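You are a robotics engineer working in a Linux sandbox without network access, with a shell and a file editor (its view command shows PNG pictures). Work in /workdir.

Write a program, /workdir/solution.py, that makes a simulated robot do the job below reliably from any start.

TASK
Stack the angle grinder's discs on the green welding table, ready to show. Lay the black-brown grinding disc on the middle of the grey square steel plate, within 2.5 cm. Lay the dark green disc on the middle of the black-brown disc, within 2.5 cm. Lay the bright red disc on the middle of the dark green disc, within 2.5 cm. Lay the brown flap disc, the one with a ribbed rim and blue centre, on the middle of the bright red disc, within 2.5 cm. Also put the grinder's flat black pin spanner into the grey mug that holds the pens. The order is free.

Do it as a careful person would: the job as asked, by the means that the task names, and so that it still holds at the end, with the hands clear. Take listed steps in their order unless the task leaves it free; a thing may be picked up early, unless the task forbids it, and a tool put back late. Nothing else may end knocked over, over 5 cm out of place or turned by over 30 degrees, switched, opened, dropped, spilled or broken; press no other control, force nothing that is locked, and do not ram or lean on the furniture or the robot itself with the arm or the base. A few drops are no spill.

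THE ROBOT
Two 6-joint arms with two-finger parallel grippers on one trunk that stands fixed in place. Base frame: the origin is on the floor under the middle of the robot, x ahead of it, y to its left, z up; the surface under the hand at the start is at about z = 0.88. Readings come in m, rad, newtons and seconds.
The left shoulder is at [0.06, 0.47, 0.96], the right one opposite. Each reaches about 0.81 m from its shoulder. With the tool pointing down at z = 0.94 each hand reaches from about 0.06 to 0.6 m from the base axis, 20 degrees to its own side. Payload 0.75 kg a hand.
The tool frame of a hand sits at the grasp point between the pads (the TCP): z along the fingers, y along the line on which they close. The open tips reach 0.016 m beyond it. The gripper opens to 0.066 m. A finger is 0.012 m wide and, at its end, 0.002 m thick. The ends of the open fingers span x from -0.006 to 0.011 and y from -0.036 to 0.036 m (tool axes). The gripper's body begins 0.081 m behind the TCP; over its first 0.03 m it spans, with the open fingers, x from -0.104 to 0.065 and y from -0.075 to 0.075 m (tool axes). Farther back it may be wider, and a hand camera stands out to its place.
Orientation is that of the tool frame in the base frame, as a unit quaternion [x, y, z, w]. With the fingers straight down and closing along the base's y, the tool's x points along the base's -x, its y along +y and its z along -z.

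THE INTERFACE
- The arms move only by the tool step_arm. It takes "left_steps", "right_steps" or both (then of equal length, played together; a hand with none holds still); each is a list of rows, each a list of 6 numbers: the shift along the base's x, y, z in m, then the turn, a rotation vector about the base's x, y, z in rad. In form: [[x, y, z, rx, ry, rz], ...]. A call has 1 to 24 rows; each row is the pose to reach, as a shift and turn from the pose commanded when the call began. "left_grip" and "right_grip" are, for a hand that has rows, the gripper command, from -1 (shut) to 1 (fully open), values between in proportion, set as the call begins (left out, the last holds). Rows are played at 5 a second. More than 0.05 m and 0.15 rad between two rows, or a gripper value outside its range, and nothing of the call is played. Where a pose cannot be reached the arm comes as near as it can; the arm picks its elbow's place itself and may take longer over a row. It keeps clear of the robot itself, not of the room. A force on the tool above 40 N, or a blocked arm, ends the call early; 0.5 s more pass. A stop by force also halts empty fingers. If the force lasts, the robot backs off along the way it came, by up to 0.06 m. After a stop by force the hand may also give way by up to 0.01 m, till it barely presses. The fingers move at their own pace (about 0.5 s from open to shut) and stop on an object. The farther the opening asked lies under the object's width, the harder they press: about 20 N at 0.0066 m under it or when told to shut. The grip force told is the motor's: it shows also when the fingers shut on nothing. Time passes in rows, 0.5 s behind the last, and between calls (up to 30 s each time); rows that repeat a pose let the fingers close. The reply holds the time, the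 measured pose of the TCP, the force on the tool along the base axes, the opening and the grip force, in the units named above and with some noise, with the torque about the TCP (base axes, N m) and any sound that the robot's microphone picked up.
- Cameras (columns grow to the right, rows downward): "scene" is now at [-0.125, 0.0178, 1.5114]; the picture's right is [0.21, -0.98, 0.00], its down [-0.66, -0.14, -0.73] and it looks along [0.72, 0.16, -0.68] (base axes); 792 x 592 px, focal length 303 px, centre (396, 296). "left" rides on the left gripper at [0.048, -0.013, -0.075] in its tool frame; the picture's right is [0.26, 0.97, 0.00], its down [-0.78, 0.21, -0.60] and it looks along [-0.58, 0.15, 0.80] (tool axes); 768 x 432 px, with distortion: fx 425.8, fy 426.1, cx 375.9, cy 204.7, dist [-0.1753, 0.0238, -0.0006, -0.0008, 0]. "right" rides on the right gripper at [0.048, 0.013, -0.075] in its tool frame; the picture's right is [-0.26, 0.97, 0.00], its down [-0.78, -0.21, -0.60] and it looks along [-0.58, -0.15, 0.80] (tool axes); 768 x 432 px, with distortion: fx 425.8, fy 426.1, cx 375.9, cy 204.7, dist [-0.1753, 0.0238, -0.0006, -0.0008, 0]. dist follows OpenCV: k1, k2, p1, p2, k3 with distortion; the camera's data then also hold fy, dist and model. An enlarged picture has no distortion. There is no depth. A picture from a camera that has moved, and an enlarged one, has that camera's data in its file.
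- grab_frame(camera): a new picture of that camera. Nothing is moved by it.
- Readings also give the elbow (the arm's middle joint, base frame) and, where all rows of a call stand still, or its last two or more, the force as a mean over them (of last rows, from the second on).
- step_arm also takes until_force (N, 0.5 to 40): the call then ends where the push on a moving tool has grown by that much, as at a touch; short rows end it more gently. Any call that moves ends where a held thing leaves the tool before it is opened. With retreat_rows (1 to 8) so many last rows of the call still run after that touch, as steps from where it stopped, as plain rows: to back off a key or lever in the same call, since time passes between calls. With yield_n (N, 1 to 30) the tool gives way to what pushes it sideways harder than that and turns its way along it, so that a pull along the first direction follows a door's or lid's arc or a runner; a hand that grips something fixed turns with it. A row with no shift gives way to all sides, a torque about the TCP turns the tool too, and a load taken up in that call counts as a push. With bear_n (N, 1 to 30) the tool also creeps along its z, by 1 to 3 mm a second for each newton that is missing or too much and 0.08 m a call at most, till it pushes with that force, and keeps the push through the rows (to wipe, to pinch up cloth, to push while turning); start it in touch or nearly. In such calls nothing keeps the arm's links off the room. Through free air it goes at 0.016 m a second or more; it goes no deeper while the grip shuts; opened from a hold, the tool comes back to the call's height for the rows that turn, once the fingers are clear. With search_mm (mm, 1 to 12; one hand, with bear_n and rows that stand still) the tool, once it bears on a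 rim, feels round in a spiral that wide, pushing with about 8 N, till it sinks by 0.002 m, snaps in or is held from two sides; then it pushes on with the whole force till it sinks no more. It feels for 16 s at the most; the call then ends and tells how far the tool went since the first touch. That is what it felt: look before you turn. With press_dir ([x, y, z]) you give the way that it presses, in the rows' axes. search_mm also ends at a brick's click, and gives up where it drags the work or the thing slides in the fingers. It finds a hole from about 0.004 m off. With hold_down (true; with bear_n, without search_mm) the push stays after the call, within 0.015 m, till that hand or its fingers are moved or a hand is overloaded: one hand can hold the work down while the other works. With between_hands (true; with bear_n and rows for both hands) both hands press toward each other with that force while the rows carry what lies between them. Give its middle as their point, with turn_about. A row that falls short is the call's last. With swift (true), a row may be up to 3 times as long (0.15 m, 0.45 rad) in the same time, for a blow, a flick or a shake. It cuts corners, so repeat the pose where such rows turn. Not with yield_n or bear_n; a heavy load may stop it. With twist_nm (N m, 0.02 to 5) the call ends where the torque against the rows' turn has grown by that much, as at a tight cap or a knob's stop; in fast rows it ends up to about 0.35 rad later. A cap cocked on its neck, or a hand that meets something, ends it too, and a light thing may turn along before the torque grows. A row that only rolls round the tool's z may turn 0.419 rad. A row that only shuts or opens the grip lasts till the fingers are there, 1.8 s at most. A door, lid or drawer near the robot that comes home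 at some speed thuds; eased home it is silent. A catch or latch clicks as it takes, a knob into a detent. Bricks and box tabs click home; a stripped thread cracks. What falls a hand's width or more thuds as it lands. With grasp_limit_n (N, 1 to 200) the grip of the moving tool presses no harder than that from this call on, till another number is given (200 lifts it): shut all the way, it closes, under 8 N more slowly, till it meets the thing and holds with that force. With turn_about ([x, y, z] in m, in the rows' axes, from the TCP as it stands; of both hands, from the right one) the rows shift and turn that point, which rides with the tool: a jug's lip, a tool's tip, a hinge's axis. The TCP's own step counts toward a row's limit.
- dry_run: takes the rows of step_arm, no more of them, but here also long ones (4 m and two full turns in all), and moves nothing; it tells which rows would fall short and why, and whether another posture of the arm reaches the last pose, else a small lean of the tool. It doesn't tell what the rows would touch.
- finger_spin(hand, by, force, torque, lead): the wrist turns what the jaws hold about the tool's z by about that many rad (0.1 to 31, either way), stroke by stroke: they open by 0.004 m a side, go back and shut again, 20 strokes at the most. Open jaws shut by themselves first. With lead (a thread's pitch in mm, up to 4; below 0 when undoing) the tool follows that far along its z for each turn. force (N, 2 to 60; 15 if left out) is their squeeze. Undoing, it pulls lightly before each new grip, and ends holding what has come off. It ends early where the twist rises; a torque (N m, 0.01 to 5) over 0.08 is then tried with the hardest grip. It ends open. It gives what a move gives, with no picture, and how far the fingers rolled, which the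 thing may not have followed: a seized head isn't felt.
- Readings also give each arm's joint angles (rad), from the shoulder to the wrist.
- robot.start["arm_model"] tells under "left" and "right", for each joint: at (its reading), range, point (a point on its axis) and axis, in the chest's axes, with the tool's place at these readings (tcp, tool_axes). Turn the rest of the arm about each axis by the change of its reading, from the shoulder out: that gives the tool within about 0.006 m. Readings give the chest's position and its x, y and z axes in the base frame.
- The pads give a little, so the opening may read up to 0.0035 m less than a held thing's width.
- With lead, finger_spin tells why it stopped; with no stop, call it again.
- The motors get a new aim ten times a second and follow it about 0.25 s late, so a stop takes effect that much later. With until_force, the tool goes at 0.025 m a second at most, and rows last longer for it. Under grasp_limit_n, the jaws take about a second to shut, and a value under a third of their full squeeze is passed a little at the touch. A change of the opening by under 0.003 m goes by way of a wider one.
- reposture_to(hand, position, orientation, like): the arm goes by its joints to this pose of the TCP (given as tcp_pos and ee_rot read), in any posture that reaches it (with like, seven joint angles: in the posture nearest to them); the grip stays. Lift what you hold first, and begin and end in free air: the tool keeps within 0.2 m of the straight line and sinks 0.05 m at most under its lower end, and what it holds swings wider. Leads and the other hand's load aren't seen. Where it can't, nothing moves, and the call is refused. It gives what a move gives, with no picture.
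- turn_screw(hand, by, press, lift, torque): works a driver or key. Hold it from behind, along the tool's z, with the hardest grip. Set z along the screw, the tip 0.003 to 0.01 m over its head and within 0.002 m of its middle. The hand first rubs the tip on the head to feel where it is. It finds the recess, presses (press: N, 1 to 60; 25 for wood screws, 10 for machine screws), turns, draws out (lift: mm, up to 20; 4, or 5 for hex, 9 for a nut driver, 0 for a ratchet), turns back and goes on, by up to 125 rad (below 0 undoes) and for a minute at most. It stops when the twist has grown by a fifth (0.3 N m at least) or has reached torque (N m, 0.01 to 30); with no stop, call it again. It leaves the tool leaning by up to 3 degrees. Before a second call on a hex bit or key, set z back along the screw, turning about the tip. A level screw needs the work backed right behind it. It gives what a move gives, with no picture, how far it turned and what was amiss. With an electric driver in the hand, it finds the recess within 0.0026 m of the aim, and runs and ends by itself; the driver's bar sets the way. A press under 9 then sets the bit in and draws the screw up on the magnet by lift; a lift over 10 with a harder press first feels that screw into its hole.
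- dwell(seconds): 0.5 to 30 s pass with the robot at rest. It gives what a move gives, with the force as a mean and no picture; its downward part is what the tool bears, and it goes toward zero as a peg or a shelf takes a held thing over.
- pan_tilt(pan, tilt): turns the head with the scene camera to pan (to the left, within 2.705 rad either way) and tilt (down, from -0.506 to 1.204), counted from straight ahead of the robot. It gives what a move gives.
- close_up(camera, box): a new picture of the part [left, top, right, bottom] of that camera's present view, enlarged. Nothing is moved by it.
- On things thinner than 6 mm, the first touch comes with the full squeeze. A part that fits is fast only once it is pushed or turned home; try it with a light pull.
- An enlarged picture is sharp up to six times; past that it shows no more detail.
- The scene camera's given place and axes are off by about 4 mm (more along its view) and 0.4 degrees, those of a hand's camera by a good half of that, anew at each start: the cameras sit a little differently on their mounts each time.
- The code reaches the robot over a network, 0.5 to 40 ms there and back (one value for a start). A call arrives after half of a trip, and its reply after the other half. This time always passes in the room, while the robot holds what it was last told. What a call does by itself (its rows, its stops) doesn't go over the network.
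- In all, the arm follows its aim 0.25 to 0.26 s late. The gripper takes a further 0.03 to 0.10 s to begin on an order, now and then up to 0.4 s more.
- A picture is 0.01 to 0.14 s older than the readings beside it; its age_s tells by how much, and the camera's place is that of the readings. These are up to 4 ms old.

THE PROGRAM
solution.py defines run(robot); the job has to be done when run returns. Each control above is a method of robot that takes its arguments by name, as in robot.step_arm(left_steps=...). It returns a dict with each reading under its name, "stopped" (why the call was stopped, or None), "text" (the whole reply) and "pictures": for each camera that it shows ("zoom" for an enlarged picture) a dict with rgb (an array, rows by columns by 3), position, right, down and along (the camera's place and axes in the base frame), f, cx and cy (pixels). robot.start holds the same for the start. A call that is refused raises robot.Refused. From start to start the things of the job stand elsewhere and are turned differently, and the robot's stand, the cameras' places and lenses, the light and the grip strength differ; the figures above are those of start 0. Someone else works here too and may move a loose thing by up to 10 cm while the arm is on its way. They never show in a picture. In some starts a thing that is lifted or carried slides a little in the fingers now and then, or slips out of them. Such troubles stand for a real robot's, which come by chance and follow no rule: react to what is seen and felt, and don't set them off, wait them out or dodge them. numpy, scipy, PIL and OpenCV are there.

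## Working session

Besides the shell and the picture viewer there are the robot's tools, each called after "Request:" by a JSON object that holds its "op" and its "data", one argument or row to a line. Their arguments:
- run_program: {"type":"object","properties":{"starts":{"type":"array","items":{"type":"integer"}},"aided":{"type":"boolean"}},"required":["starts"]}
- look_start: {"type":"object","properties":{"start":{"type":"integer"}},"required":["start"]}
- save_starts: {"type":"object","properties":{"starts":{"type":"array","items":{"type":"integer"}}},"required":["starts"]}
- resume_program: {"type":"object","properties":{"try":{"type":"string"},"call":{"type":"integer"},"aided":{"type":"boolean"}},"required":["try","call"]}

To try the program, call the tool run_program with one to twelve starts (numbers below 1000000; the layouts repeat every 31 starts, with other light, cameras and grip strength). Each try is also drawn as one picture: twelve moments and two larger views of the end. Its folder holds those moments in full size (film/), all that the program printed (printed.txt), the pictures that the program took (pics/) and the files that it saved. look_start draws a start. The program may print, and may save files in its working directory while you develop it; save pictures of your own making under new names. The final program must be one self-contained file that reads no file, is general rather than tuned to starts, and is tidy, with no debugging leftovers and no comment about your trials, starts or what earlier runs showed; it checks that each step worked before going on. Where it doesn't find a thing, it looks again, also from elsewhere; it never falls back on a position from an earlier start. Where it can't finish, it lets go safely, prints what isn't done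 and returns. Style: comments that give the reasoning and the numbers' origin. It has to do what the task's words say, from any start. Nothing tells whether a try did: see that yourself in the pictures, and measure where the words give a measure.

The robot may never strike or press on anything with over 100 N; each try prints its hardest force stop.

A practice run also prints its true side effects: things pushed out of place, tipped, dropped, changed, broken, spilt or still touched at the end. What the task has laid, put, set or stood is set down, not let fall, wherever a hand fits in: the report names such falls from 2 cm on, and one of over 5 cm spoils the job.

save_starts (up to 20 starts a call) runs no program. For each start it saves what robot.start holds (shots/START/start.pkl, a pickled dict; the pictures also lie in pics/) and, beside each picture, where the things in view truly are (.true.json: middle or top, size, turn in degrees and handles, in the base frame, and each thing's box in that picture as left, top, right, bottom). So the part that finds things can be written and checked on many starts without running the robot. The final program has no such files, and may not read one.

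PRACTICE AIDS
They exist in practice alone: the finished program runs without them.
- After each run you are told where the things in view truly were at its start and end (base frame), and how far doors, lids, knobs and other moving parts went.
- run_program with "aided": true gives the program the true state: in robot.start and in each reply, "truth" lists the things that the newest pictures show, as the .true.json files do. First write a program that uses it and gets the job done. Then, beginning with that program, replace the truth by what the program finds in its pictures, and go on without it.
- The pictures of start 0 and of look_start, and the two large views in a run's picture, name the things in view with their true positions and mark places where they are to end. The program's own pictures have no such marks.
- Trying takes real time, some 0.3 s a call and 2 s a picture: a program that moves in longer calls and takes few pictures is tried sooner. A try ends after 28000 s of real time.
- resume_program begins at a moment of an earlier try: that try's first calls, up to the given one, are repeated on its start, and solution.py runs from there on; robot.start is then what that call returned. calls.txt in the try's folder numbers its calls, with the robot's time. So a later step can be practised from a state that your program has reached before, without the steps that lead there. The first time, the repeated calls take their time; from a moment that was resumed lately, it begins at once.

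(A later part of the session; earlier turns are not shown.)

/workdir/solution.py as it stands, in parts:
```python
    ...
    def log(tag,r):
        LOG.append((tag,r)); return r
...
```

```bash
cd /workdir; ls runs/002_start0 runs/002_start0/pics; cut -c1-400 runs/002_start0/printed.txt | head -70
```

```text
runs/002_start0:
calls.txt
film
film.png
log.pkl
pics
printed.txt
solution.py

runs/002_start0/pics:
000_left.json
000_left.png
000_right.json
000_right.png
000_scene.json
000_scene.png
001_zoom.json
001_zoom.png
002_zoom.json
002_zoom.png
003_zoom.json
003_zoom.png
004_zoom.json
004_zoom.png
005_zoom.json
005_zoom.png
009_right.json
009_right.png
014_right.json
014_right.png
018_right.json
018_right.png
021_right.json
021_right.png
022_zoom.json
022_zoom.png
<class 'list'> ['Refused', '__class__', '__delattr__', '__dict__', '__dir__', '__doc__', '__eq__', '__firstlineno__', '__format__', '__ge__', '__getattr__', '__getattribute__', '__getstate__', '__gt__', '__hash__', '__init__', '__init_subclass__', '__le__', '__lt__', '__module__', '__ne__', '__new__', '__reduce__', '__reduce_ex__', '__repr__', '__setattr__', '__sizeof__', '__static_attributes__', 
5.92 times; it has an f, cx and cy of its own
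{'position': array([-0.125 ,  0.0177,  1.5114]), 'right': array([ 0.2116, -0.9774,  0.    ]), 'down': array([-0.6639, -0.1437, -0.7339]), 'along': array([ 0.7173,  0.1553, -0.6792]), 'f': 1795.0, 'cx': -569.0, 'cy': -130.2, 'age_s': 0.024, 'rgb': (592, 792, 3)}
right aim [ 0.369 -0.248  1.05 ] err [-1.5  0.  -0.8] [-0.2  0.5 -0.2] [9.5, 6.7, 5.9] None [] 1.7 1.68
right aim [ 0.369 -0.248  1.05 ] err [ 0.4 -0.2 -2.9] [0.1 0.2 0.3] [11.5, 9.6, 5.8] None [] 2.4 0.75
right aim [ 0.369 -0.248  1.05 ] err [-0.4 -1.2 -3.2] [-0.2  0.3 -0.1] [-3.4, -2.4, -8.9] None [] 3.2 0.75
right aim [ 0.369 -0.248  0.98 ] err [ 0.3 -1.4 12.8] [ 0.9 -1.4 -0.1] [2.1, 1.3, 5.7] None [] 4.3 1.17
right aim [ 0.369 -0.248  0.98 ] err [-0.2 -0.4  0.4] [ 0.1 -0.3 -0.1] [2.5, 0.3, 6.8] None [] 5.0 0.79
right aim [ 0.369 -0.248  0.98 ] err [-0.2 -0.2 -2.6] [-0.2  0.1  0.1] [-3.6, -3.6, 1.3] None [] 5.8 1.42
right aim [ 0.369 -0.248  0.94 ] err [0.5 1.7 3.4] [0.1 0.1 0.1] [1.9, 2.3, 6.0] None [] 6.7 0.95
right aim [ 0.369 -0.248  0.94 ] err [-0.4 -0.5 -1.5] [0.1 0.1 0. ] [2.5, 3.0, 6.3] None [] 7.4 0.78
right aim [ 0.369 -0.248  0.94 ] err [-0.3 -0.8 -1.7] [0. 0. 0.] [-1.3, -2.3, 1.6] None [] 8.2 0.74
time_s: 8.2
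left_tcp_pos: [0.2687, 0.1114, 1.1632]
left_ee_rot: [0.001, 1.0, 0.006, -0.002]
left_contact_force: [-0.2, 1.0, -0.6]
left_wrist_torque: [-0.1, 0.01, -0.01]
left_width: 0.0661
left_gripper_force: 0.0
left_joint angles: [1.045, 0.318, 0.0, 0.78, -0.002, 2.056, 1.042]
left_elbow: [0.1359, 0.34, 1.2259]
right_tcp_pos: [0.3687, -0.2488, 0.9383]
right_ee_rot: [0.0, 1.0, 0.0, 0.0]
right_contact_force: [-1.3, -2.3, 1.6]
right_wrist_torque: [0.17, -0.08, 0.0]
right_width: 0.0661
right_gripper_force: 0.2
right_joint angles: [0.621, 0.141, 0.0, 1.808, 0.002, 1.194, 0.62]
right_elbow: [0.142, -0.4109, 1.2491]
right joints allow a turn about the tool's z of: [2.443, -3.665]
chest position: [-0.0, 0.0001, 0.96]
chest axes: [[1.0, 0.0, 0.0], [0.0, 1.0, 0.0], [0.0, 0.0, 1.0]]
head pan, tilt: [0.213, 0.747]
right aim [ 0.369 -0.248  0.94 ] err [-1.2 -0.9 -1.9] [-0.3  0.1  0. ] [-9.8, -7.7, -2.9] None [] 8.9 0.73
right aim [ 0.369 -0.248  0.94 ] err [-0.3  0.3  0.2] [-0.1  0.2  0. ] [-12.2, -8.7, -3.0] None [] 9.6 0.71
time_s: 9.6
left_tcp_pos: [0.2687, 0.1114, 1.1632]
left_ee_rot: [0.001, 1.0, 0.006, -0.002]
left_contact_force: [0.9, 0.2, 0.0]
left_wrist_torque: [-0.12, 0.0, -0.03]
left_width: 0.0661
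left_gripper_force: 0.0
left_joint angles: [1.045, 0.318, 0.0, 0.78, -0.002, 2.056, 1.042]
left_elbow: [0.135, 0.34, 1.2261]
right_tcp_pos: [0.3687, -0.2477, 0.9402]
right_ee_rot: [0.0, 1.0, -0.001, -0.002]
right_contact_force: [-12.2, -8.7, -3.0]
right_wrist_torque: [0.19, -0.43, -0.01]
right_width: 0.0
right_gripper_force: 16.1
right_joint angles: [0.623, 0.143, 0.0, 1.799, 0.0, 1.204, 0.623]
right_elbow: [0.142, -0.4109, 1.2491]
right joints allow a turn about the tool's z of: [2.443, -3.665]
chest position: [-0.0, 0.0001, 0.96]
chest axes: [[1.0, 0.0, 0.0], [0.0, 1.0, 0.0], [0.0, 0.0, 1.0]]
head pan, tilt: [0.213, 0.747]
{'stopped': None, 'text': 'right hand would fall short: row 2 (row 2: the arm is stretched; short by 0.221 m and 0.209 rad; no clear posture reaches the last pose from here)', 'right hand would fall short': 'row 2 (row 2: the arm is stretched; short by 0.221 m and 0.209 rad; no clear posture reaches the last pose from here)', 'truth': [{'name': 'worn grinding disc', 'centre': [0.375, 0.391, 0.882]
```

```bash
cd /workdir; mkdir -p tools; cat > tools/mont.py <<'E'
import sys
from PIL import Image, ImageDraw
# usage: mont.py out cols scale files...
out,cols,sc=sys.argv[1],int(sys.argv[2]),float(sys.argv[3]); fs=sys.argv[4:]
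ims=[Image.open(f).convert('RGB') for f in fs]
ims=[i.resize((int(i.width*sc),int(i.height*sc)),Image.LANCZOS) for i in ims]
w=max(i.width for i in ims); h=max(i.height for i in ims)
W=Image.new('RGB',(w*cols,h*((len(ims)+cols-1)//cols)))
for k,(i,f) in enumerate(zip(ims,fs)):
    ImageDraw.Draw(i).text((3,3),'/'.join(x for x in f.split('/')[-3:] if x!='pics'),fill=(255,255,0))
    W.paste(i,((k%cols)*w,(k//cols)*h))
W.save(out)
E
python3 tools/mont.py /tmp/m.png 3 0.8 runs/002_start0/pics/*zoom.png; python3 tools/mont.py /tmp/m2.png 2 1 runs/002_start0/pics/0{09,14,18,21}_right.png
```

```text
(no output)
```

View /tmp/m.png

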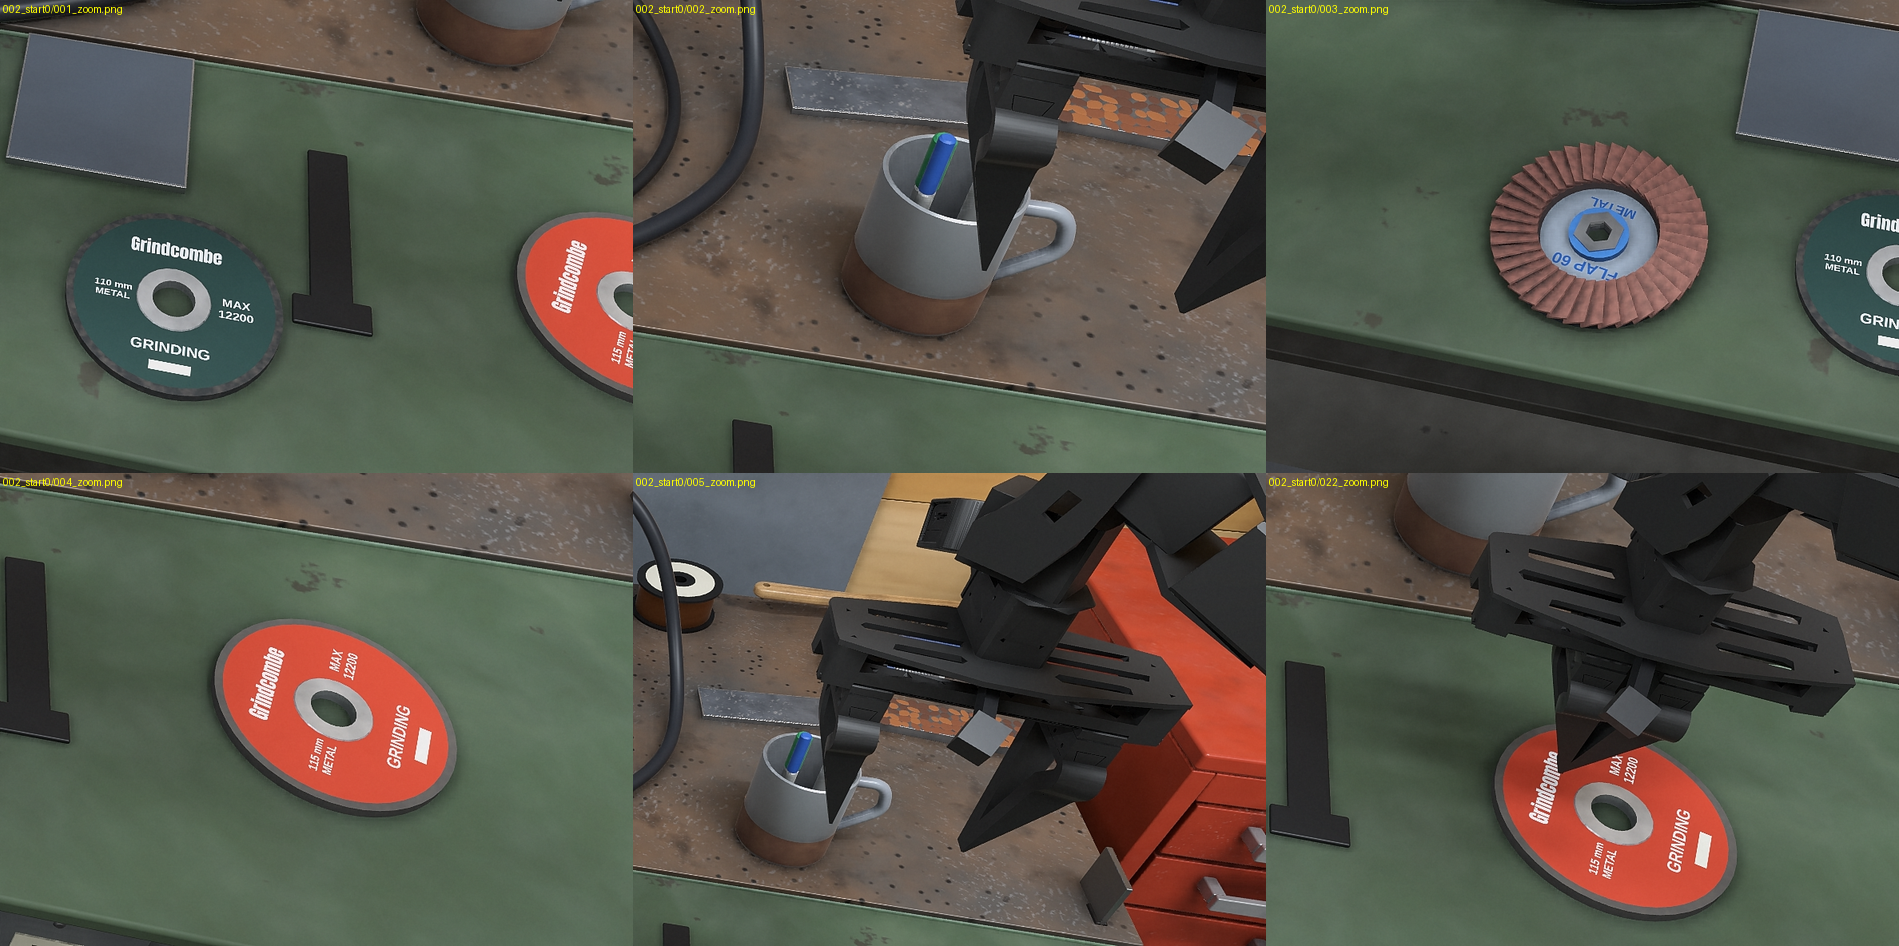

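View /tmp/m2.png

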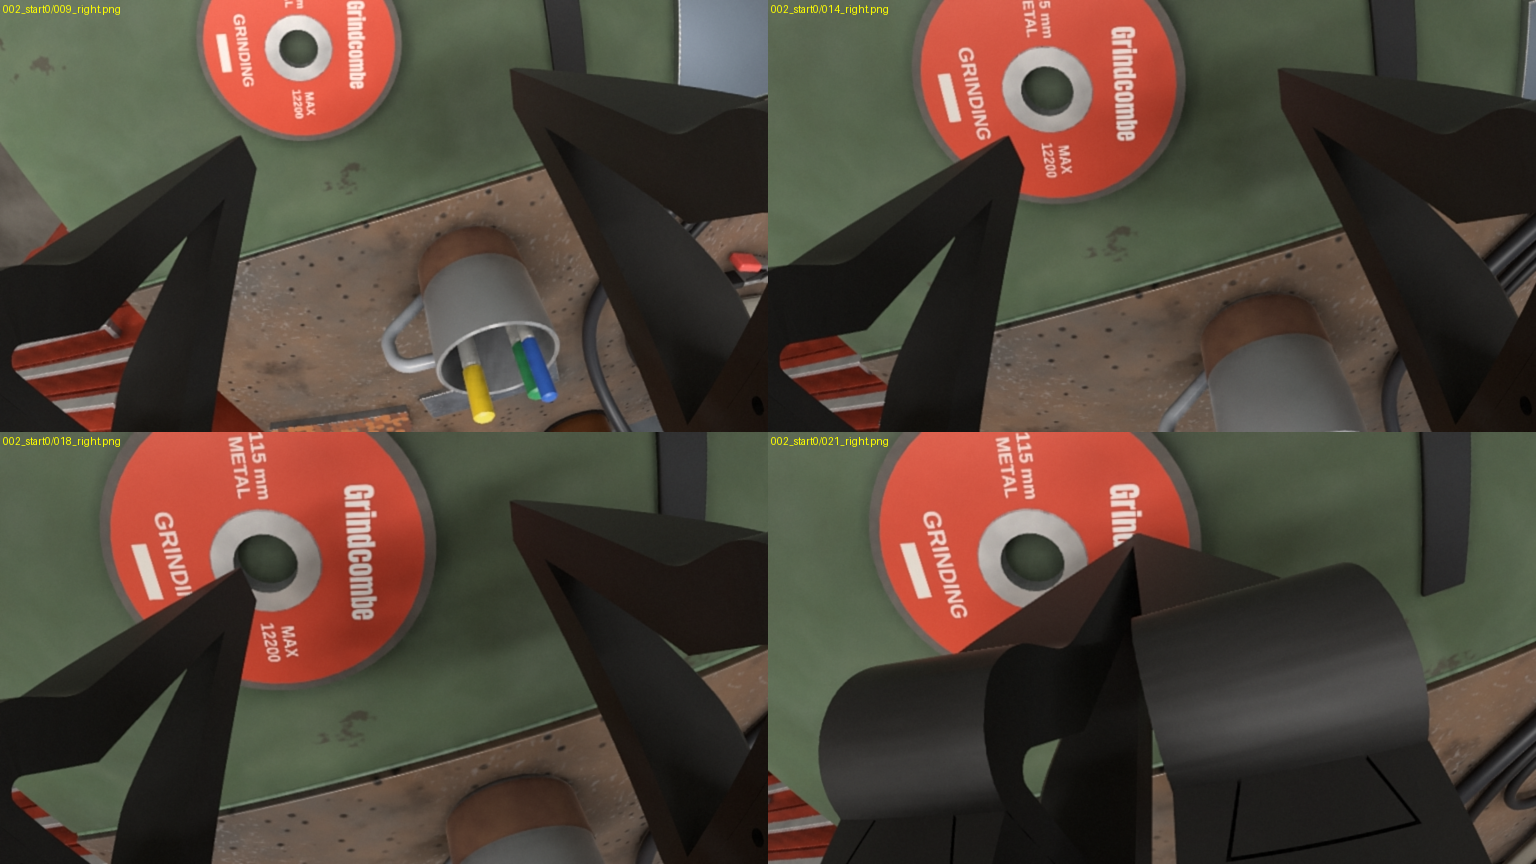

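```bash
cd /workdir; cat > tools/geo.py <<'E'
import numpy as np, cv2, pickle
from scipy.spatial.transform import Rotation as Rot
from scipy.optimize import least_squares
np.set_printoptions(suppress=True,precision=4,linewidth=160)
class Cam:
    def __init__(s,p):
        s.rgb=p['rgb']; s.p=np.array(p['position'],float); s.R=Rot.from_matrix(np.c_[p['right'],p['down'],p['along']]).as_matrix()
        s.K=np.array([[p['f'],0,p['cx']],[0,p.get('fy',p['f']),p['cy']],[0,0,1.]]); s.d=np.array(p.get('dist',np.zeros(5)),float)
    def pc(s,X):
        return cv2.projectPoints(np.asarray(X,float).reshape(-1,1,3),np.zeros(3),np.zeros(3),s.K,s.d)[0].reshape(-1,2)
    def proj(s,X): return s.pc((np.asarray(X)-s.p)@s.R)
    def rayc(s,uv):
        n=cv2.undistortPointsIter(np.asarray(uv,float).reshape(-1,1,2),s.K,s.d,None,None,(3,50,1e-9)).reshape(-1,2)
        return np.c_[n,np.ones(len(n))]
    def ray(s,uv): return s.rayc(uv)@s.R.T
    def hit(s,uv,z):
        r=s.ray(uv); return s.p+r*((z-s.p[2])/r[:,2:3])
E
cat > /tmp/a.py <<'E'
import sys; sys.path.insert(0,'tools')
from geo import *
L=pickle.load(open('runs/002_start0/log.pkl','rb'))
F=[r for t,r in L if t=='frame']
print([k for k in F[0]])
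last=None
for t,r in L:
    if t=='move': last=r
    if t!='frame': continue
    c=Cam(r['pictures']['right']); p=np.array(last['right_tcp_pos']); R=Rot.from_quat(last['right_ee_rot']).as_matrix()
    cp=R.T@(c.p-p); cR=R.T@c.R
    print('cam in tool',cp,cR.T.ravel())
    for uv,y in [((241,136),-1),((256,168),-1),((511,68),1),((514,107),1),((211,431),-1),((664,431),1)]:
        d=cR@c.rayc([uv])[0]; print('  tip',1000*(cp+d*(y*0.033-cp[1])/d[1]))
    im=c.rgb.astype(int); m=((im[...,0]>2*im[...,1])&(im[...,0]>130)).astype(np.uint8)
    n,lab,st,_=cv2.connectedComponentsWithStats(m[:280]); k=1+np.argmax(st[1:,4])
    cs,_=cv2.findContours((lab==k).astype(np.uint8),cv2.RETR_LIST,cv2.CHAIN_APPROX_NONE)
    P=np.vstack([x[:,0] for x in cs if len(x)>150]).astype(float); P=P[P[:,1]>1]
    rays=c.ray(P)
    def rad(x):
        n=np.array([x[3],x[4],1]); X=c.p+rays*(((x[:3]-c.p)@n)/(rays@n))[:,None]; return np.linalg.norm(X-x[:3],axis=1)
    def res(x):
        r=rad(x); return np.where(r>0.036,r-0.0535,r-x[5])
    x=np.array([.369,-.281,.886,0,0,0.019])
    for fs in [0.005,0.002,0.0005,0.0002]: x=least_squares(res,x,loss='cauchy',f_scale=fs).x
    print('disc in read frame',x[:3],np.degrees(x[3:5]),x[5],(abs(res(x))<0.0005).mean())
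Z=[r for t,r in L if t=='zoom']
for i,(cx,cy,z) in [(3,(.369,-.281,.886)),(2,(.311,.108,.891)),(0,(.381,-.13,.883)),(0,(.32,-.05,.885))]:
    c=Cam(Z[i]['pictures']['zoom']); g=np.arange(-375,375)*0.0002
    X,Y=np.meshgrid(cx-g,cy-g,indexing='ij'); uv=c.proj(np.c_[X.ravel(),Y.ravel(),np.full(X.size,z)]).reshape(750,750,2).astype(np.float32)
    cv2.imwrite(f'/tmp/r{cx}.png',cv2.remap(c.rgb,uv,None,cv2.INTER_CUBIC)[...,::-1])
E
python3 /tmp/a.py; python3 tools/mont.py /tmp/m.png 2 1 /tmp/r0.*.png
```

```text
['stopped', 'text', 'taken', 'truth', 'pictures']
cam in tool [ 0.048   0.0126 -0.0758] [-0.2552  0.9669 -0.0016 -0.7767 -0.206  -0.5952 -0.5758 -0.1506  0.8036]
  tip [  9.237  -33.      19.9547]
  tip [ -0.5261 -33.      19.6933]
  tip [13.4381 33.     10.4552]
  tip [ 3.893  33.     11.3055]
  tip [-13.761  -33.     -44.9151]
  tip [ -4.0964  33.     -58.3613]
disc in read frame [ 0.373  -0.2952  0.8796] [-56.8806  32.7901] 0.02483832514784742 0.09957173447537473
cam in tool [ 0.0481  0.0128 -0.0758] [-0.2565  0.9665 -0.0015 -0.7752 -0.2067 -0.597  -0.5773 -0.152   0.8023]
  tip [  9.186  -33.      19.9925]
  tip [ -0.5768 -33.      19.682 ]
  tip [13.5122 33.     10.0615]
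  tip [ 3.9732 33.     10.9479]
  tip [-13.7299 -33.     -45.0128]
  tip [ -3.7428  33.     -58.5378]
disc in read frame [ 0.3668 -0.2856  0.8809] [-40.0389  37.4808] 0.027856580262147174 0.3445265278710544
cam in tool [ 0.0481  0.0127 -0.0755] [-0.2557  0.9668 -0.0016 -0.7761 -0.2062 -0.5959 -0.5764 -0.1511  0.8031]
  tip [  9.2492 -33.      20.2937]
  tip [ -0.5208 -33.      20.0138]
  tip [13.5776 33.     10.4381]
  tip [ 4.0498 33.     11.2984]
  tip [-13.7288 -33.     -44.6726]
  tip [ -3.8246  33.     -58.1948]
disc in read frame [ 0.3632 -0.2807  0.8783] [-55.0805  48.2642] 0.03313071963711595 0.3627797408716137
cam in tool [ 0.048   0.0127 -0.0751] [-0.2568  0.9665 -0.0008 -0.775  -0.2064 -0.5973 -0.5774 -0.1527  0.802 ]
  tip [  9.15   -33.      20.3258]
  tip [ -0.5854 -33.      20.0097]
  tip [13.1723 33.     11.16  ]
  tip [ 3.5745 33.     12.0612]
  tip [-13.7449 -33.     -44.4905]
  tip [ -4.0493  33.     -57.8574]
disc in read frame [ 0.3831 -0.2885  0.8923] [14.5023 -5.1804] 0.03144107758523862 0.08556547619047619
```

View /tmp/m.png

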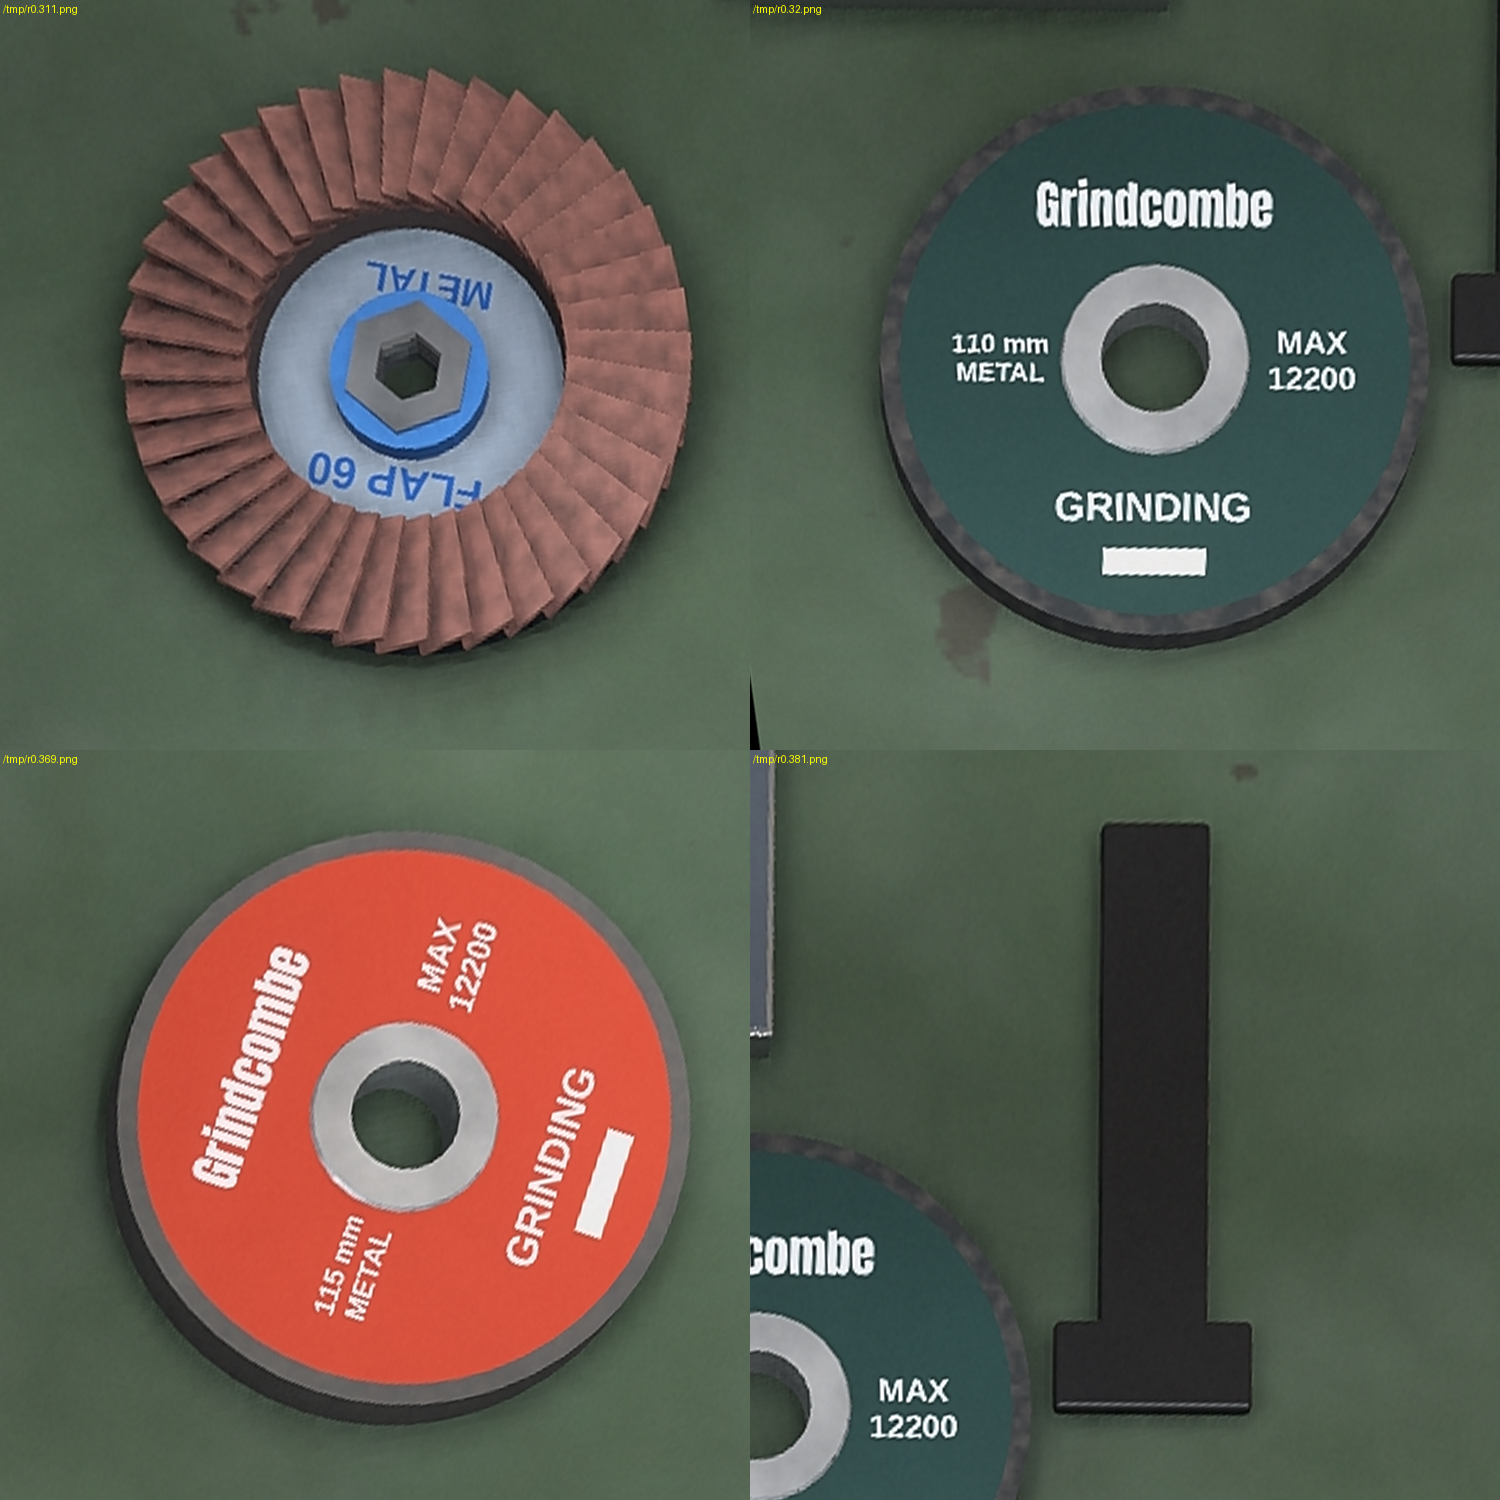

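```bash
cd /workdir; cat > solution.py <<'E'
import numpy as np, pickle, time
from scipy.spatial.transform import Rotation as Rot
LOG=[]
def run(robot):
    r0=robot.start
    cmd={h:[np.array(r0[h+'_tcp_pos']),Rot.from_quat(r0[h+'_ee_rot'])] for h in ('left','right')}
    LOG.append(('start',None,r0))
    def move(goals,v=0.03,extra=0,**k):
        dw={h:np.r_[np.array(p)-cmd[h][0],(R*cmd[h][1].inv()).as_rotvec()] for h,(p,R) in goals.items()}
        n=int(max(max(1,np.ceil(np.linalg.norm(d[:3])/v),np.ceil(np.linalg.norm(d[3:])/0.12)) for d in dw.values()))
        a={h+'_steps':[list(d*min(1,(i+1)/n)) for i in range(n+extra)] for h,d in dw.items()}
        r=robot.step_arm(**a,**k)
        for h,(p,R) in goals.items(): cmd[h]=[np.array(p,float),R]
        LOG.append(('move',{h:(c[0].copy(),c[1].as_quat()) for h,c in cmd.items()},r))
        if r['stopped']: print(r['stopped'])
        return r
    def dwell(s):
        LOG.append(('dwell',{h:(c[0].copy(),c[1].as_quat()) for h,c in cmd.items()},robot.dwell(seconds=s)))
    def pic():
        for h in cmd: LOG.append(('frame',h,robot.grab_frame(camera=h)))
    T={t['name']:np.array(t['centre']) for t in r0['truth']}
    D=Rot.from_quat([0,1,0,0])
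    B={'right':T['red grinding disc']+[0,0.033,0.075],'left':T['worn grinding disc']+[0,-0.033,0.075]}
    def go(d,w=(0,0,0),**k): return move({h:(B[h]+d,Rot.from_rotvec(w)*D) for h in B},**k)
    go([0,0,0]); dwell(0.5); dwell(1); dwell(2); pic()
    for ax in range(3):
        for s in list(range(2,17,2))+list(range(14,-9,-2))+[0]:
            d=np.zeros(3); d[ax]=s*0.001; go(d)
            if s in(16,-8): dwell(1); pic()
    rng=np.random.default_rng(0)
    for i in range(30):
        go(rng.uniform([-.04,-.02,0],[.01,.02,.05]),rng.uniform([-.12,-.12,-.6],[.12,.12,.6]))
        if i%2==0: dwell(1); pic()
    pickle.dump(LOG,open('log.pkl','wb'))
E
```

```text
(no output)
```

Request:
{"op": "run_program", "data": {
  "starts": [0,2],
  "aided": true
}}

```text
start 0: the program ran to its end; ended at 130 s after 162 calls; force stops 0; side effects: none; picture: runs/003_start0/film.png
truly, at the start (base frame, m): worn grinding disc middle [0.375, 0.391, 0.882], turned 13.0 degrees; square steel plate middle [0.444, -0.003, 0.883], turned -90.0 degrees; green grinding disc middle [0.32, -0.05, 0.882], turned -90.0 degrees; red grinding disc middle [0.369, -0.281, 0.883], turned -18.0 degrees; flap disc middle [0.311, 0.108, 0.885], turned 80.0 degrees; pin spanner middle [0.381, -0.13, 0.881], turned -90.0 degrees; pen mug middle [0.565, -0.243, 0.931], turned -90.0 degrees; blue paint pen middle [0.544, -0.205, 0.955], turned -85.0 degrees; green paint pen middle [0.557, -0.209, 0.95], turned -85.0 degrees; yellow paint pen middle [0.569, -0.243, 0.95], turned -85.0 degrees; gun hose middle [0.631, 0.084, 0.928]; earth lead middle [0.607, 0.123, 0.892]
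truly, at the end (base frame, m): worn grinding disc middle [0.375, 0.391, 0.882], turned 13.0 degrees; square steel plate middle [0.444, -0.003, 0.883], turned -90.0 degrees; green grinding disc middle [0.32, -0.05, 0.882], turned -90.0 degrees; red grinding disc middle [0.369, -0.281, 0.883], turned -18.0 degrees; flap disc middle [0.311, 0.108, 0.885], turned 80.0 degrees; pin spanner middle [0.381, -0.13, 0.881], turned -90.0 degrees; pen mug middle [0.565, -0.243, 0.931], turned -90.0 degrees; blue paint pen middle [0.544, -0.205, 0.955], turned -85.0 degrees; green paint pen middle [0.557, -0.209, 0.95], turned -85.0 degrees; yellow paint pen middle [0.569, -0.243, 0.95], turned -85.0 degrees; welder cord middle [0.622, 0.302, 0.905]; gun trigger middle [0.637, 0.173, 0.898], slid to -0.0 (shut 0.0, open 0.005); earth lead middle [0.607, 0.123, 0.892]; welding gun middle [0.639, 0.165, 0.898], turned -114.0 degrees; welder plug middle [0.739, 0.301, 0.896], turned -139.0 degrees; gun hose middle [0.631, 0.084, 0.928]
truly, parts that move: gun trigger slides from 0 (shut) to 5 (open) mm: -0 at the start, -0 to -0 on the way, -0 at the end; earth clamp lever turns from 0 (shut) to 22 (open) degrees: -0 at the start, -0 to -0 on the way, -0 at the end

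start 2: the program ran to its end; ended at 130 s after 162 calls; force stops 0; side effects: none; picture: runs/003_start2/film.png
truly, at the start (base frame, m): worn grinding disc middle [0.363, 0.399, 0.882], turned -122.0 degrees; square steel plate middle [0.42, 0.003, 0.883], turned 71.0 degrees; green grinding disc middle [0.278, -0.042, 0.882], turned -101.0 degrees; red grinding disc middle [0.356, -0.348, 0.883], turned 110.0 degrees; flap disc middle [0.385, 0.179, 0.885], turned 47.0 degrees; pin spanner middle [0.381, -0.13, 0.881], turned -90.0 degrees; pen mug middle [0.565, -0.243, 0.931], turned -90.0 degrees; blue paint pen middle [0.544, -0.205, 0.955], turned -85.0 degrees; green paint pen middle [0.557, -0.209, 0.95], turned -85.0 degrees; yellow paint pen middle [0.569, -0.242, 0.95], turned -85.0 degrees; gun hose middle [0.631, 0.084, 0.928]; earth lead middle [0.606, 0.124, 0.892]
truly, at the end (base frame, m): worn grinding disc middle [0.363, 0.399, 0.882], turned -122.0 degrees; square steel plate middle [0.42, 0.003, 0.883], turned 71.0 degrees; green grinding disc middle [0.278, -0.042, 0.882], turned -101.0 degrees; red grinding disc middle [0.356, -0.348, 0.883], turned 110.0 degrees; flap disc middle [0.385, 0.179, 0.885], turned 47.0 degrees; pin spanner middle [0.381, -0.13, 0.881], turned -90.0 degrees; pen mug middle [0.565, -0.243, 0.931], turned -90.0 degrees; blue paint pen middle [0.544, -0.205, 0.955], turned -85.0 degrees; yellow paint pen middle [0.569, -0.242, 0.95], turned -85.0 degrees; green paint pen middle [0.557, -0.209, 0.95], turned -85.0 degrees; welder cord middle [0.622, 0.302, 0.905]; gun trigger middle [0.637, 0.173, 0.898], slid to -0.0 (shut 0.0, open 0.005); earth lead middle [0.606, 0.124, 0.892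]; welding gun middle [0.639, 0.165, 0.898], turned -114.0 degrees; welder plug middle [0.739, 0.301, 0.896], turned -139.0 degrees; gun hose middle [0.631, 0.084, 0.928]
truly, parts that move: gun trigger slides from 0 (shut) to 5 (open) mm: -0 at the start, -0 to -0 on the way, -0 at the end
```

```bash
cd /workdir; ls runs; df -h /workdir | tail -1
```

```text
002_start0
003_start0
003_start2
/dev/vda        252G  1.6G   80G   2% /
```

```bash
cd /workdir; cat >> tools/geo.py <<'E'
class Kin:
    def __init__(s,start,h):
        m=start['arm_model'][h]; s.k=[0,1,3,4,5,6]
        s.at=np.array(m['at'])[s.k]; s.pt=np.array(m['point'])[s.k]+[0,0,.96]; a=np.array(m['axis'])[s.k]; s.ax=a/np.linalg.norm(a,axis=1)[:,None]
        s.tcp=np.array(m['tcp'])+[0,0,.96]; s.R=Rot.from_matrix(np.array(m['tool_axes']).T).as_matrix()
    def fk(s,q):
        R=np.eye(3); t=np.zeros(3); A=[];P=[]
        for i in range(6):
            A.append(R@s.ax[i]); P.append(R@s.pt[i]+t)
            Q=cv2.Rodrigues(s.ax[i]*(q[i]-s.at[i]))[0]
            t=t+R@(s.pt[i]-Q@s.pt[i]); R=R@Q
        p=R@s.tcp+t; A=np.array(A)
        return p,R@s.R,np.r_[np.cross(A,p-np.array(P)).T,A.T]
    def ik(s,p,R,q):
        q=np.array(q,float)
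        for _ in range(20):
            a,b,J=s.fk(q); q+=np.linalg.solve(J,np.r_[p-a,Rot.from_matrix(R@b.T).as_rotvec()])
        return q
E
cat > /tmp/a.py <<'E'
import sys; sys.path.insert(0,'tools')
from geo import *
np.set_printoptions(formatter={'float':lambda x:f'{x:5.1f}'})
L=pickle.load(open(sys.argv[1]+'/log.pkl','rb')); h=sys.argv[2]
K=Kin(L[0][2],h); p0=None
for t,c,r in L[1:]:
    if t=='frame': continue
    p,qq=c[h]; q=np.array(r[h+'_joint angles'])[K.k]; R=Rot.from_quat(qq).as_matrix()
    if p0 is None: p0=p
    qc=K.ik(p,R,q); pm=np.array(r[h+'_tcp_pos'])
    J=K.fk(q)[2]; tau=J.T@np.r_[r[h+'_contact_force'],r[h+'_wrist_torque']]
    print(t[0],1000*(p-p0),1000*(pm-p),' '.join(f'{x:4.0f}' for x in 1000*(q-qc)),'|',' '.join(f'{x:5.2f}' for x in tau[:5]),round(1000*np.linalg.norm(K.fk(q)[0]-pm),1))
E
python3 /tmp/a.py runs/003_start0 right | awk 'NR<=16|| (NR>=50 && NR<=100)'
```

```text
m [  0.0   0.0   0.0] [ -3.0  -1.5   7.9]    0  -27    8    2    7   -2 |  0.49 -1.94 -2.11  0.17 -0.12 0.4
d [  0.0   0.0   0.0] [ -3.4  -1.7   7.3]    0  -27    9    2    5   -4 |  0.38 -2.10 -2.20  0.09 -0.04 0.5
d [  0.0   0.0   0.0] [ -3.5  -1.9   6.8]   -2  -25   11    2    5   -4 | -0.08 -1.63 -1.33 -0.18  0.27 0.8
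d [  0.0   0.0   0.0] [ -3.9  -2.4   6.0]   -2  -25   13    2    5   -4 |  0.27 -1.53 -1.17  0.05  0.29 0.6
m [  2.0   0.0   0.0] [ -4.9  -3.2   3.6]    0  -23   19    2    4   -5 |  0.35  0.02  2.69  0.08  2.08 0.7
m [  4.0   0.0   0.0] [ -5.4  -3.3   2.0]   -1  -21   21    2    2   -5 |  0.07  0.89  4.86 -0.06  3.04 0.3
m [  6.0   0.0   0.0] [ -5.7  -4.6   1.5]   -3  -23   26    2    0   -7 |  0.40  0.98  4.97  0.10  3.14 0.2
m [  8.0   0.0   0.0] [ -4.6  -3.8   1.9]   -4  -22   22    3   -2   -8 |  0.43  1.00  4.81  0.12  2.71 0.6
m [ 10.0   0.0   0.0] [ -4.4  -3.6   1.6]   -2  -20   22    3   -4   -7 |  0.27  1.38  5.20  0.05  2.80 0.3
m [ 12.0   0.0   0.0] [ -4.6  -3.1   0.8]   -3  -19   24    3   -5   -7 |  0.55  1.23  5.22  0.18  2.88 0.8
m [ 14.0   0.0   0.0] [ -4.9  -3.1   1.2]   -2  -23   26    3   -7   -4 |  0.07  1.34  5.07 -0.10  2.58 0.6
m [ 16.0   0.0   0.0] [ -4.2  -2.5   0.8]   -0  -19   24    3   -9   -5 |  0.28  1.22  5.04  0.03  2.58 0.3
d [ 16.0   0.0   0.0] [ -3.9  -2.3   1.0]   -0  -19   22    3   -9   -5 |  0.43  1.12  4.69  0.10  2.40 0.2
m [ 14.0   0.0   0.0] [ -1.8  -2.3   1.0]   -3  -14   15    3   -7   -8 | -0.11  0.24  1.13 -0.14  0.38 0.2
m [ 12.0   0.0   0.0] [  0.1  -2.4   0.9]   -6   -9    8    3   -5  -11 | -0.16 -1.25 -2.91 -0.12 -1.47 0.3
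m [ 10.0   0.0   0.0] [ -0.8  -2.3  -1.3]   -6   -3    8    3   -4  -12 | -0.38 -0.74 -3.17 -0.31 -1.77 0.7
m [  0.0   0.0   0.0] [ -3.9  -5.8  -5.7]   -9   -2   23    4    0  -15 | -0.09  2.18  3.03 -0.10  0.94 0.2
m [  0.0   0.0   2.0] [ -3.1  -5.0  -6.1]   -9    0   22    4   -6  -15 | -0.56  2.63  3.35 -0.38  0.55 0.3
m [  0.0   0.0   4.0] [ -3.0  -4.0  -6.5]   -7    2   21    4   -5  -11 | -0.30  2.40  2.82 -0.23  0.28 0.5
m [  0.0   0.0   6.0] [ -3.2  -4.0  -7.6]   -7    4   22    4   -7  -11 | -0.09  2.74  3.09 -0.08  0.30 0.3
m [  0.0   0.0   8.0] [ -3.0  -4.0  -7.7]   -7    6   21    4   -4  -11 | -0.31  2.78  2.97 -0.20  0.23 0.7
m [  0.0   0.0  10.0] [ -3.0  -3.8  -8.3]   -7    8   21    4   -6  -11 |  0.22  2.99  2.88  0.04  0.01 0.6
m [  0.0   0.0  12.0] [ -3.4  -4.1 -10.0]   -7    9   23    4   -9  -11 |  0.02  3.04  2.30 -0.06 -0.40 0.5
m [  0.0   0.0  14.0] [ -3.5  -4.0 -10.2]   -5   11   23    4   -8  -11 |  0.19  2.71  2.16  0.00 -0.32 0.7
m [  0.0   0.0  16.0] [ -3.0  -3.9 -10.6]   -5   11   22    4   -8  -11 | -0.02  3.14  2.53 -0.10 -0.34 0.5
d [  0.0   0.0  16.0] [ -2.8  -3.4 -10.1]   -5   11   20    4   -8  -11 | -0.10  2.56  1.51 -0.13 -0.67 0.2
m [  0.0   0.0  14.0] [ -2.7  -3.3  -7.8]   -5    9   16    4   -1  -11 | -0.55  1.66  1.11 -0.28 -0.02 0.3
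m [  0.0   0.0  12.0] [ -1.7  -2.9  -6.0]   -5    7   11    4    0  -11 | -0.13 -0.39 -3.46 -0.15 -1.78 0.4
m [  0.0   0.0  10.0] [ -1.4  -2.3  -3.7]   -5    4    7    4    3   -9 | -0.15 -0.31 -3.81 -0.10 -2.04 0.4
m [  0.0   0.0   8.0] [ -1.3  -2.1  -2.8]   -5    2    5    4    4   -9 | -0.03 -0.69 -4.01 -0.05 -2.00 0.7
m [  0.0   0.0   6.0] [ -0.9  -1.8  -1.8]   -5   -0    7    4    2   -9 | -0.15 -0.68 -3.26 -0.14 -1.52 0.6
m [  0.0   0.0   4.0] [ -0.7  -1.5  -0.3]   -5   -2    3    4    3   -9 |  0.32 -1.01 -3.24  0.14 -1.32 0.2
m [  0.0   0.0   2.0] [ -1.2  -2.2  -0.1]   -5   -4    6    4    4   -9 | -0.02 -1.01 -3.50  0.01 -1.49 0.3
m [  0.0   0.0   0.0] [ -1.8  -2.4   0.2]   -5   -6    8    4    3   -9 | -0.11 -1.23 -3.80 -0.06 -1.59 0.1
m [  0.0   0.0  -2.0] [ -1.3  -2.1   1.4]   -5   -8    6    4    5   -9 |  0.27 -1.26 -3.28  0.07 -1.18 0.4
m [  0.0   0.0  -4.0] [ -1.8  -2.5   2.0]   -5  -10    7    4    4   -9 |  0.11 -1.52 -2.96  0.03 -0.85 0.2
m [  0.0   0.0  -6.0] [ -1.8  -2.4   2.5]   -5  -12    8    4    3   -9 |  0.04 -1.69 -3.08  0.03 -0.85 0.1
m [  0.0   0.0  -8.0] [ -2.0  -2.6   2.6]   -5  -14   11    4    3   -9 |  0.02 -1.83 -3.29  0.03 -0.91 0.4
d [  0.0   0.0  -8.0] [ -2.2  -2.7   2.2]   -5  -14   11    4    1   -9 |  0.35 -1.50 -2.38  0.18 -0.51 0.3
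m [  0.0   0.0   0.0] [ -4.1  -4.0  -4.8]   -5   -6   25    4   -7   -9 | -0.03  2.35  3.53 -0.04  0.80 0.2
m [ -8.2  -9.2   2.0] [ -3.5  -4.7   2.6]  -11  -24   22   14   -5   -3 | -0.65  1.01  4.95 -0.11  2.49 0.5
d [ -8.2  -9.2   2.0] [ -3.3  -4.5   2.9]  -11  -22   20   14   -3   -3 | -0.70  0.80  4.13 -0.10  2.04 0.4
m [ -9.7   9.2  27.2] [ -0.9  -1.4  -6.7]    2   12    6   -8   -1   -1 | -0.30 -0.56 -5.17  0.06 -2.88 0.3
m [  2.9 -18.7  36.5] [ -4.4  -1.4   1.6]   -3  -20   22   12   -8   -2 |  0.31  1.22  4.86  0.31  2.28 0.4
d [  2.9 -18.7  36.5] [ -4.2  -1.5   2.1]   -5  -20   18   12   -5   -6 |  0.27  0.69  4.16  0.30  2.09 0.6
m [-25.0  -3.1   1.4] [ -1.8  -1.4  -5.0]   -6    9    6   10    2   -2 | -0.25  0.04 -4.06 -0.12 -2.59 0.4
m [ -9.2  -4.7  49.9] [ -3.1  -1.8 -12.7]   -1   14   25    2   -9   -1 |  0.09  2.73  1.79 -0.20 -0.65 0.4
d [ -9.2  -4.7  49.9] [ -2.9  -1.6 -11.4]   -4   14   21    8   -7   -4 |  0.29  2.75  1.79 -0.16 -0.65 0.2
m [ -5.6  -4.4   6.8] [ -1.0  -1.6   5.6]   -3  -19    6    4   -1   -5 | -0.08 -1.79 -1.90  0.14 -0.01 0.3
m [-15.7  15.6  46.7] [ -4.0  -2.8   1.1]   -1  -21   23    4  -11    1 | -0.33  1.13  4.95 -0.04  2.54 0.2
d [-15.7  15.6  46.7] [ -3.7  -2.6   2.1]   -1  -19   18    2   -4    1 | -0.66  1.08  4.38 -0.26  2.08 0.4
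m [-10.3  -6.5  19.6] [ -1.6  -0.8  -5.4]   -2   12    3    6    5   -4 | -0.07 -0.25 -4.91  0.02 -2.81 0.3
m [-35.8  13.3  39.4] [ -2.4  -4.7   2.3]   -2  -22   20   -7   -6   -3 |  0.03  1.07  4.61 -0.19  2.17 0.1
d [-35.8  13.3  39.4] [ -2.4  -4.5   2.6]   -2  -22   18   -7   -4   -1 | -0.38  0.66  3.97 -0.40  1.95 0.4
m [-23.2 -14.0  22.5] [ -2.4  -1.5  -4.4]    3    7    6   -4    5    5 |  0.16 -0.06 -4.42  0.15 -2.60 0.3
m [-19.8 -12.1   4.5] [ -3.5  -3.6   3.2]   -5  -22   14    6    2   -1 |  0.04 -0.70  0.88 -0.01  1.32 0.5
d [-19.8 -12.1   4.5] [ -3.3  -3.6   3.1]   -5  -22   14    6    2   -3 | -0.04 -0.77  0.32 -0.04  0.97 0.6
m [-30.0  17.7  18.3] [ -2.3  -4.9   1.7]  -12  -22   24   11  -10   -4 | -0.57  1.49  5.09 -0.00  2.31 0.6
m [-18.0  18.2  25.0] [ -4.9  -4.7   1.7]   -7  -19   19    8    6   -8 |  0.41  0.74  4.50  0.10  2.93 0.4
d [-18.0  18.2  25.0] [ -4.4  -4.3   1.9]   -7  -19   17   10    4   -8 |  0.52  0.38  2.76  0.17  2.08 0.4
m [  7.4  -1.6  37.9] [ -4.3  -3.4  -0.4]   -7  -18   26    9   -7  -20 | -0.26  1.77  4.62 -0.30  2.15 1.0
m [-19.3   9.4  35.6] [ -0.7  -3.8  -6.1]  -11   12    6   10    9  -17 | -0.14 -0.25 -4.88 -0.13 -2.81 0.7
d [-19.3   9.4  35.6] [ -1.0  -3.8  -6.3]  -11   10    8   10    7  -17 | -0.17 -0.07 -4.60 -0.11 -2.71 0.4
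m [  6.4  18.7   0.7] [ -4.5  -3.1   0.8]   -5  -20   26    9   -9   -0 |  0.44  1.46  5.02 -0.24  2.40 0.1
m [-32.6  18.9  44.5] [ -0.4  -1.7  -5.5]   -3   10    6   -0    1   -2 | -0.54 -0.29 -4.79 -0.04 -2.72 0.2
d [-32.6  18.9  44.5] [ -0.6  -2.0  -5.4]   -3    8    8   -2    1   -0 | -0.14 -0.04 -4.49  0.08 -2.70 0.4
m [  0.1  16.9  13.3] [ -5.2  -3.3   2.0]   -7  -19   18   17    5   -4 |  0.25  1.04  4.34  0.09  2.85 0.2
```

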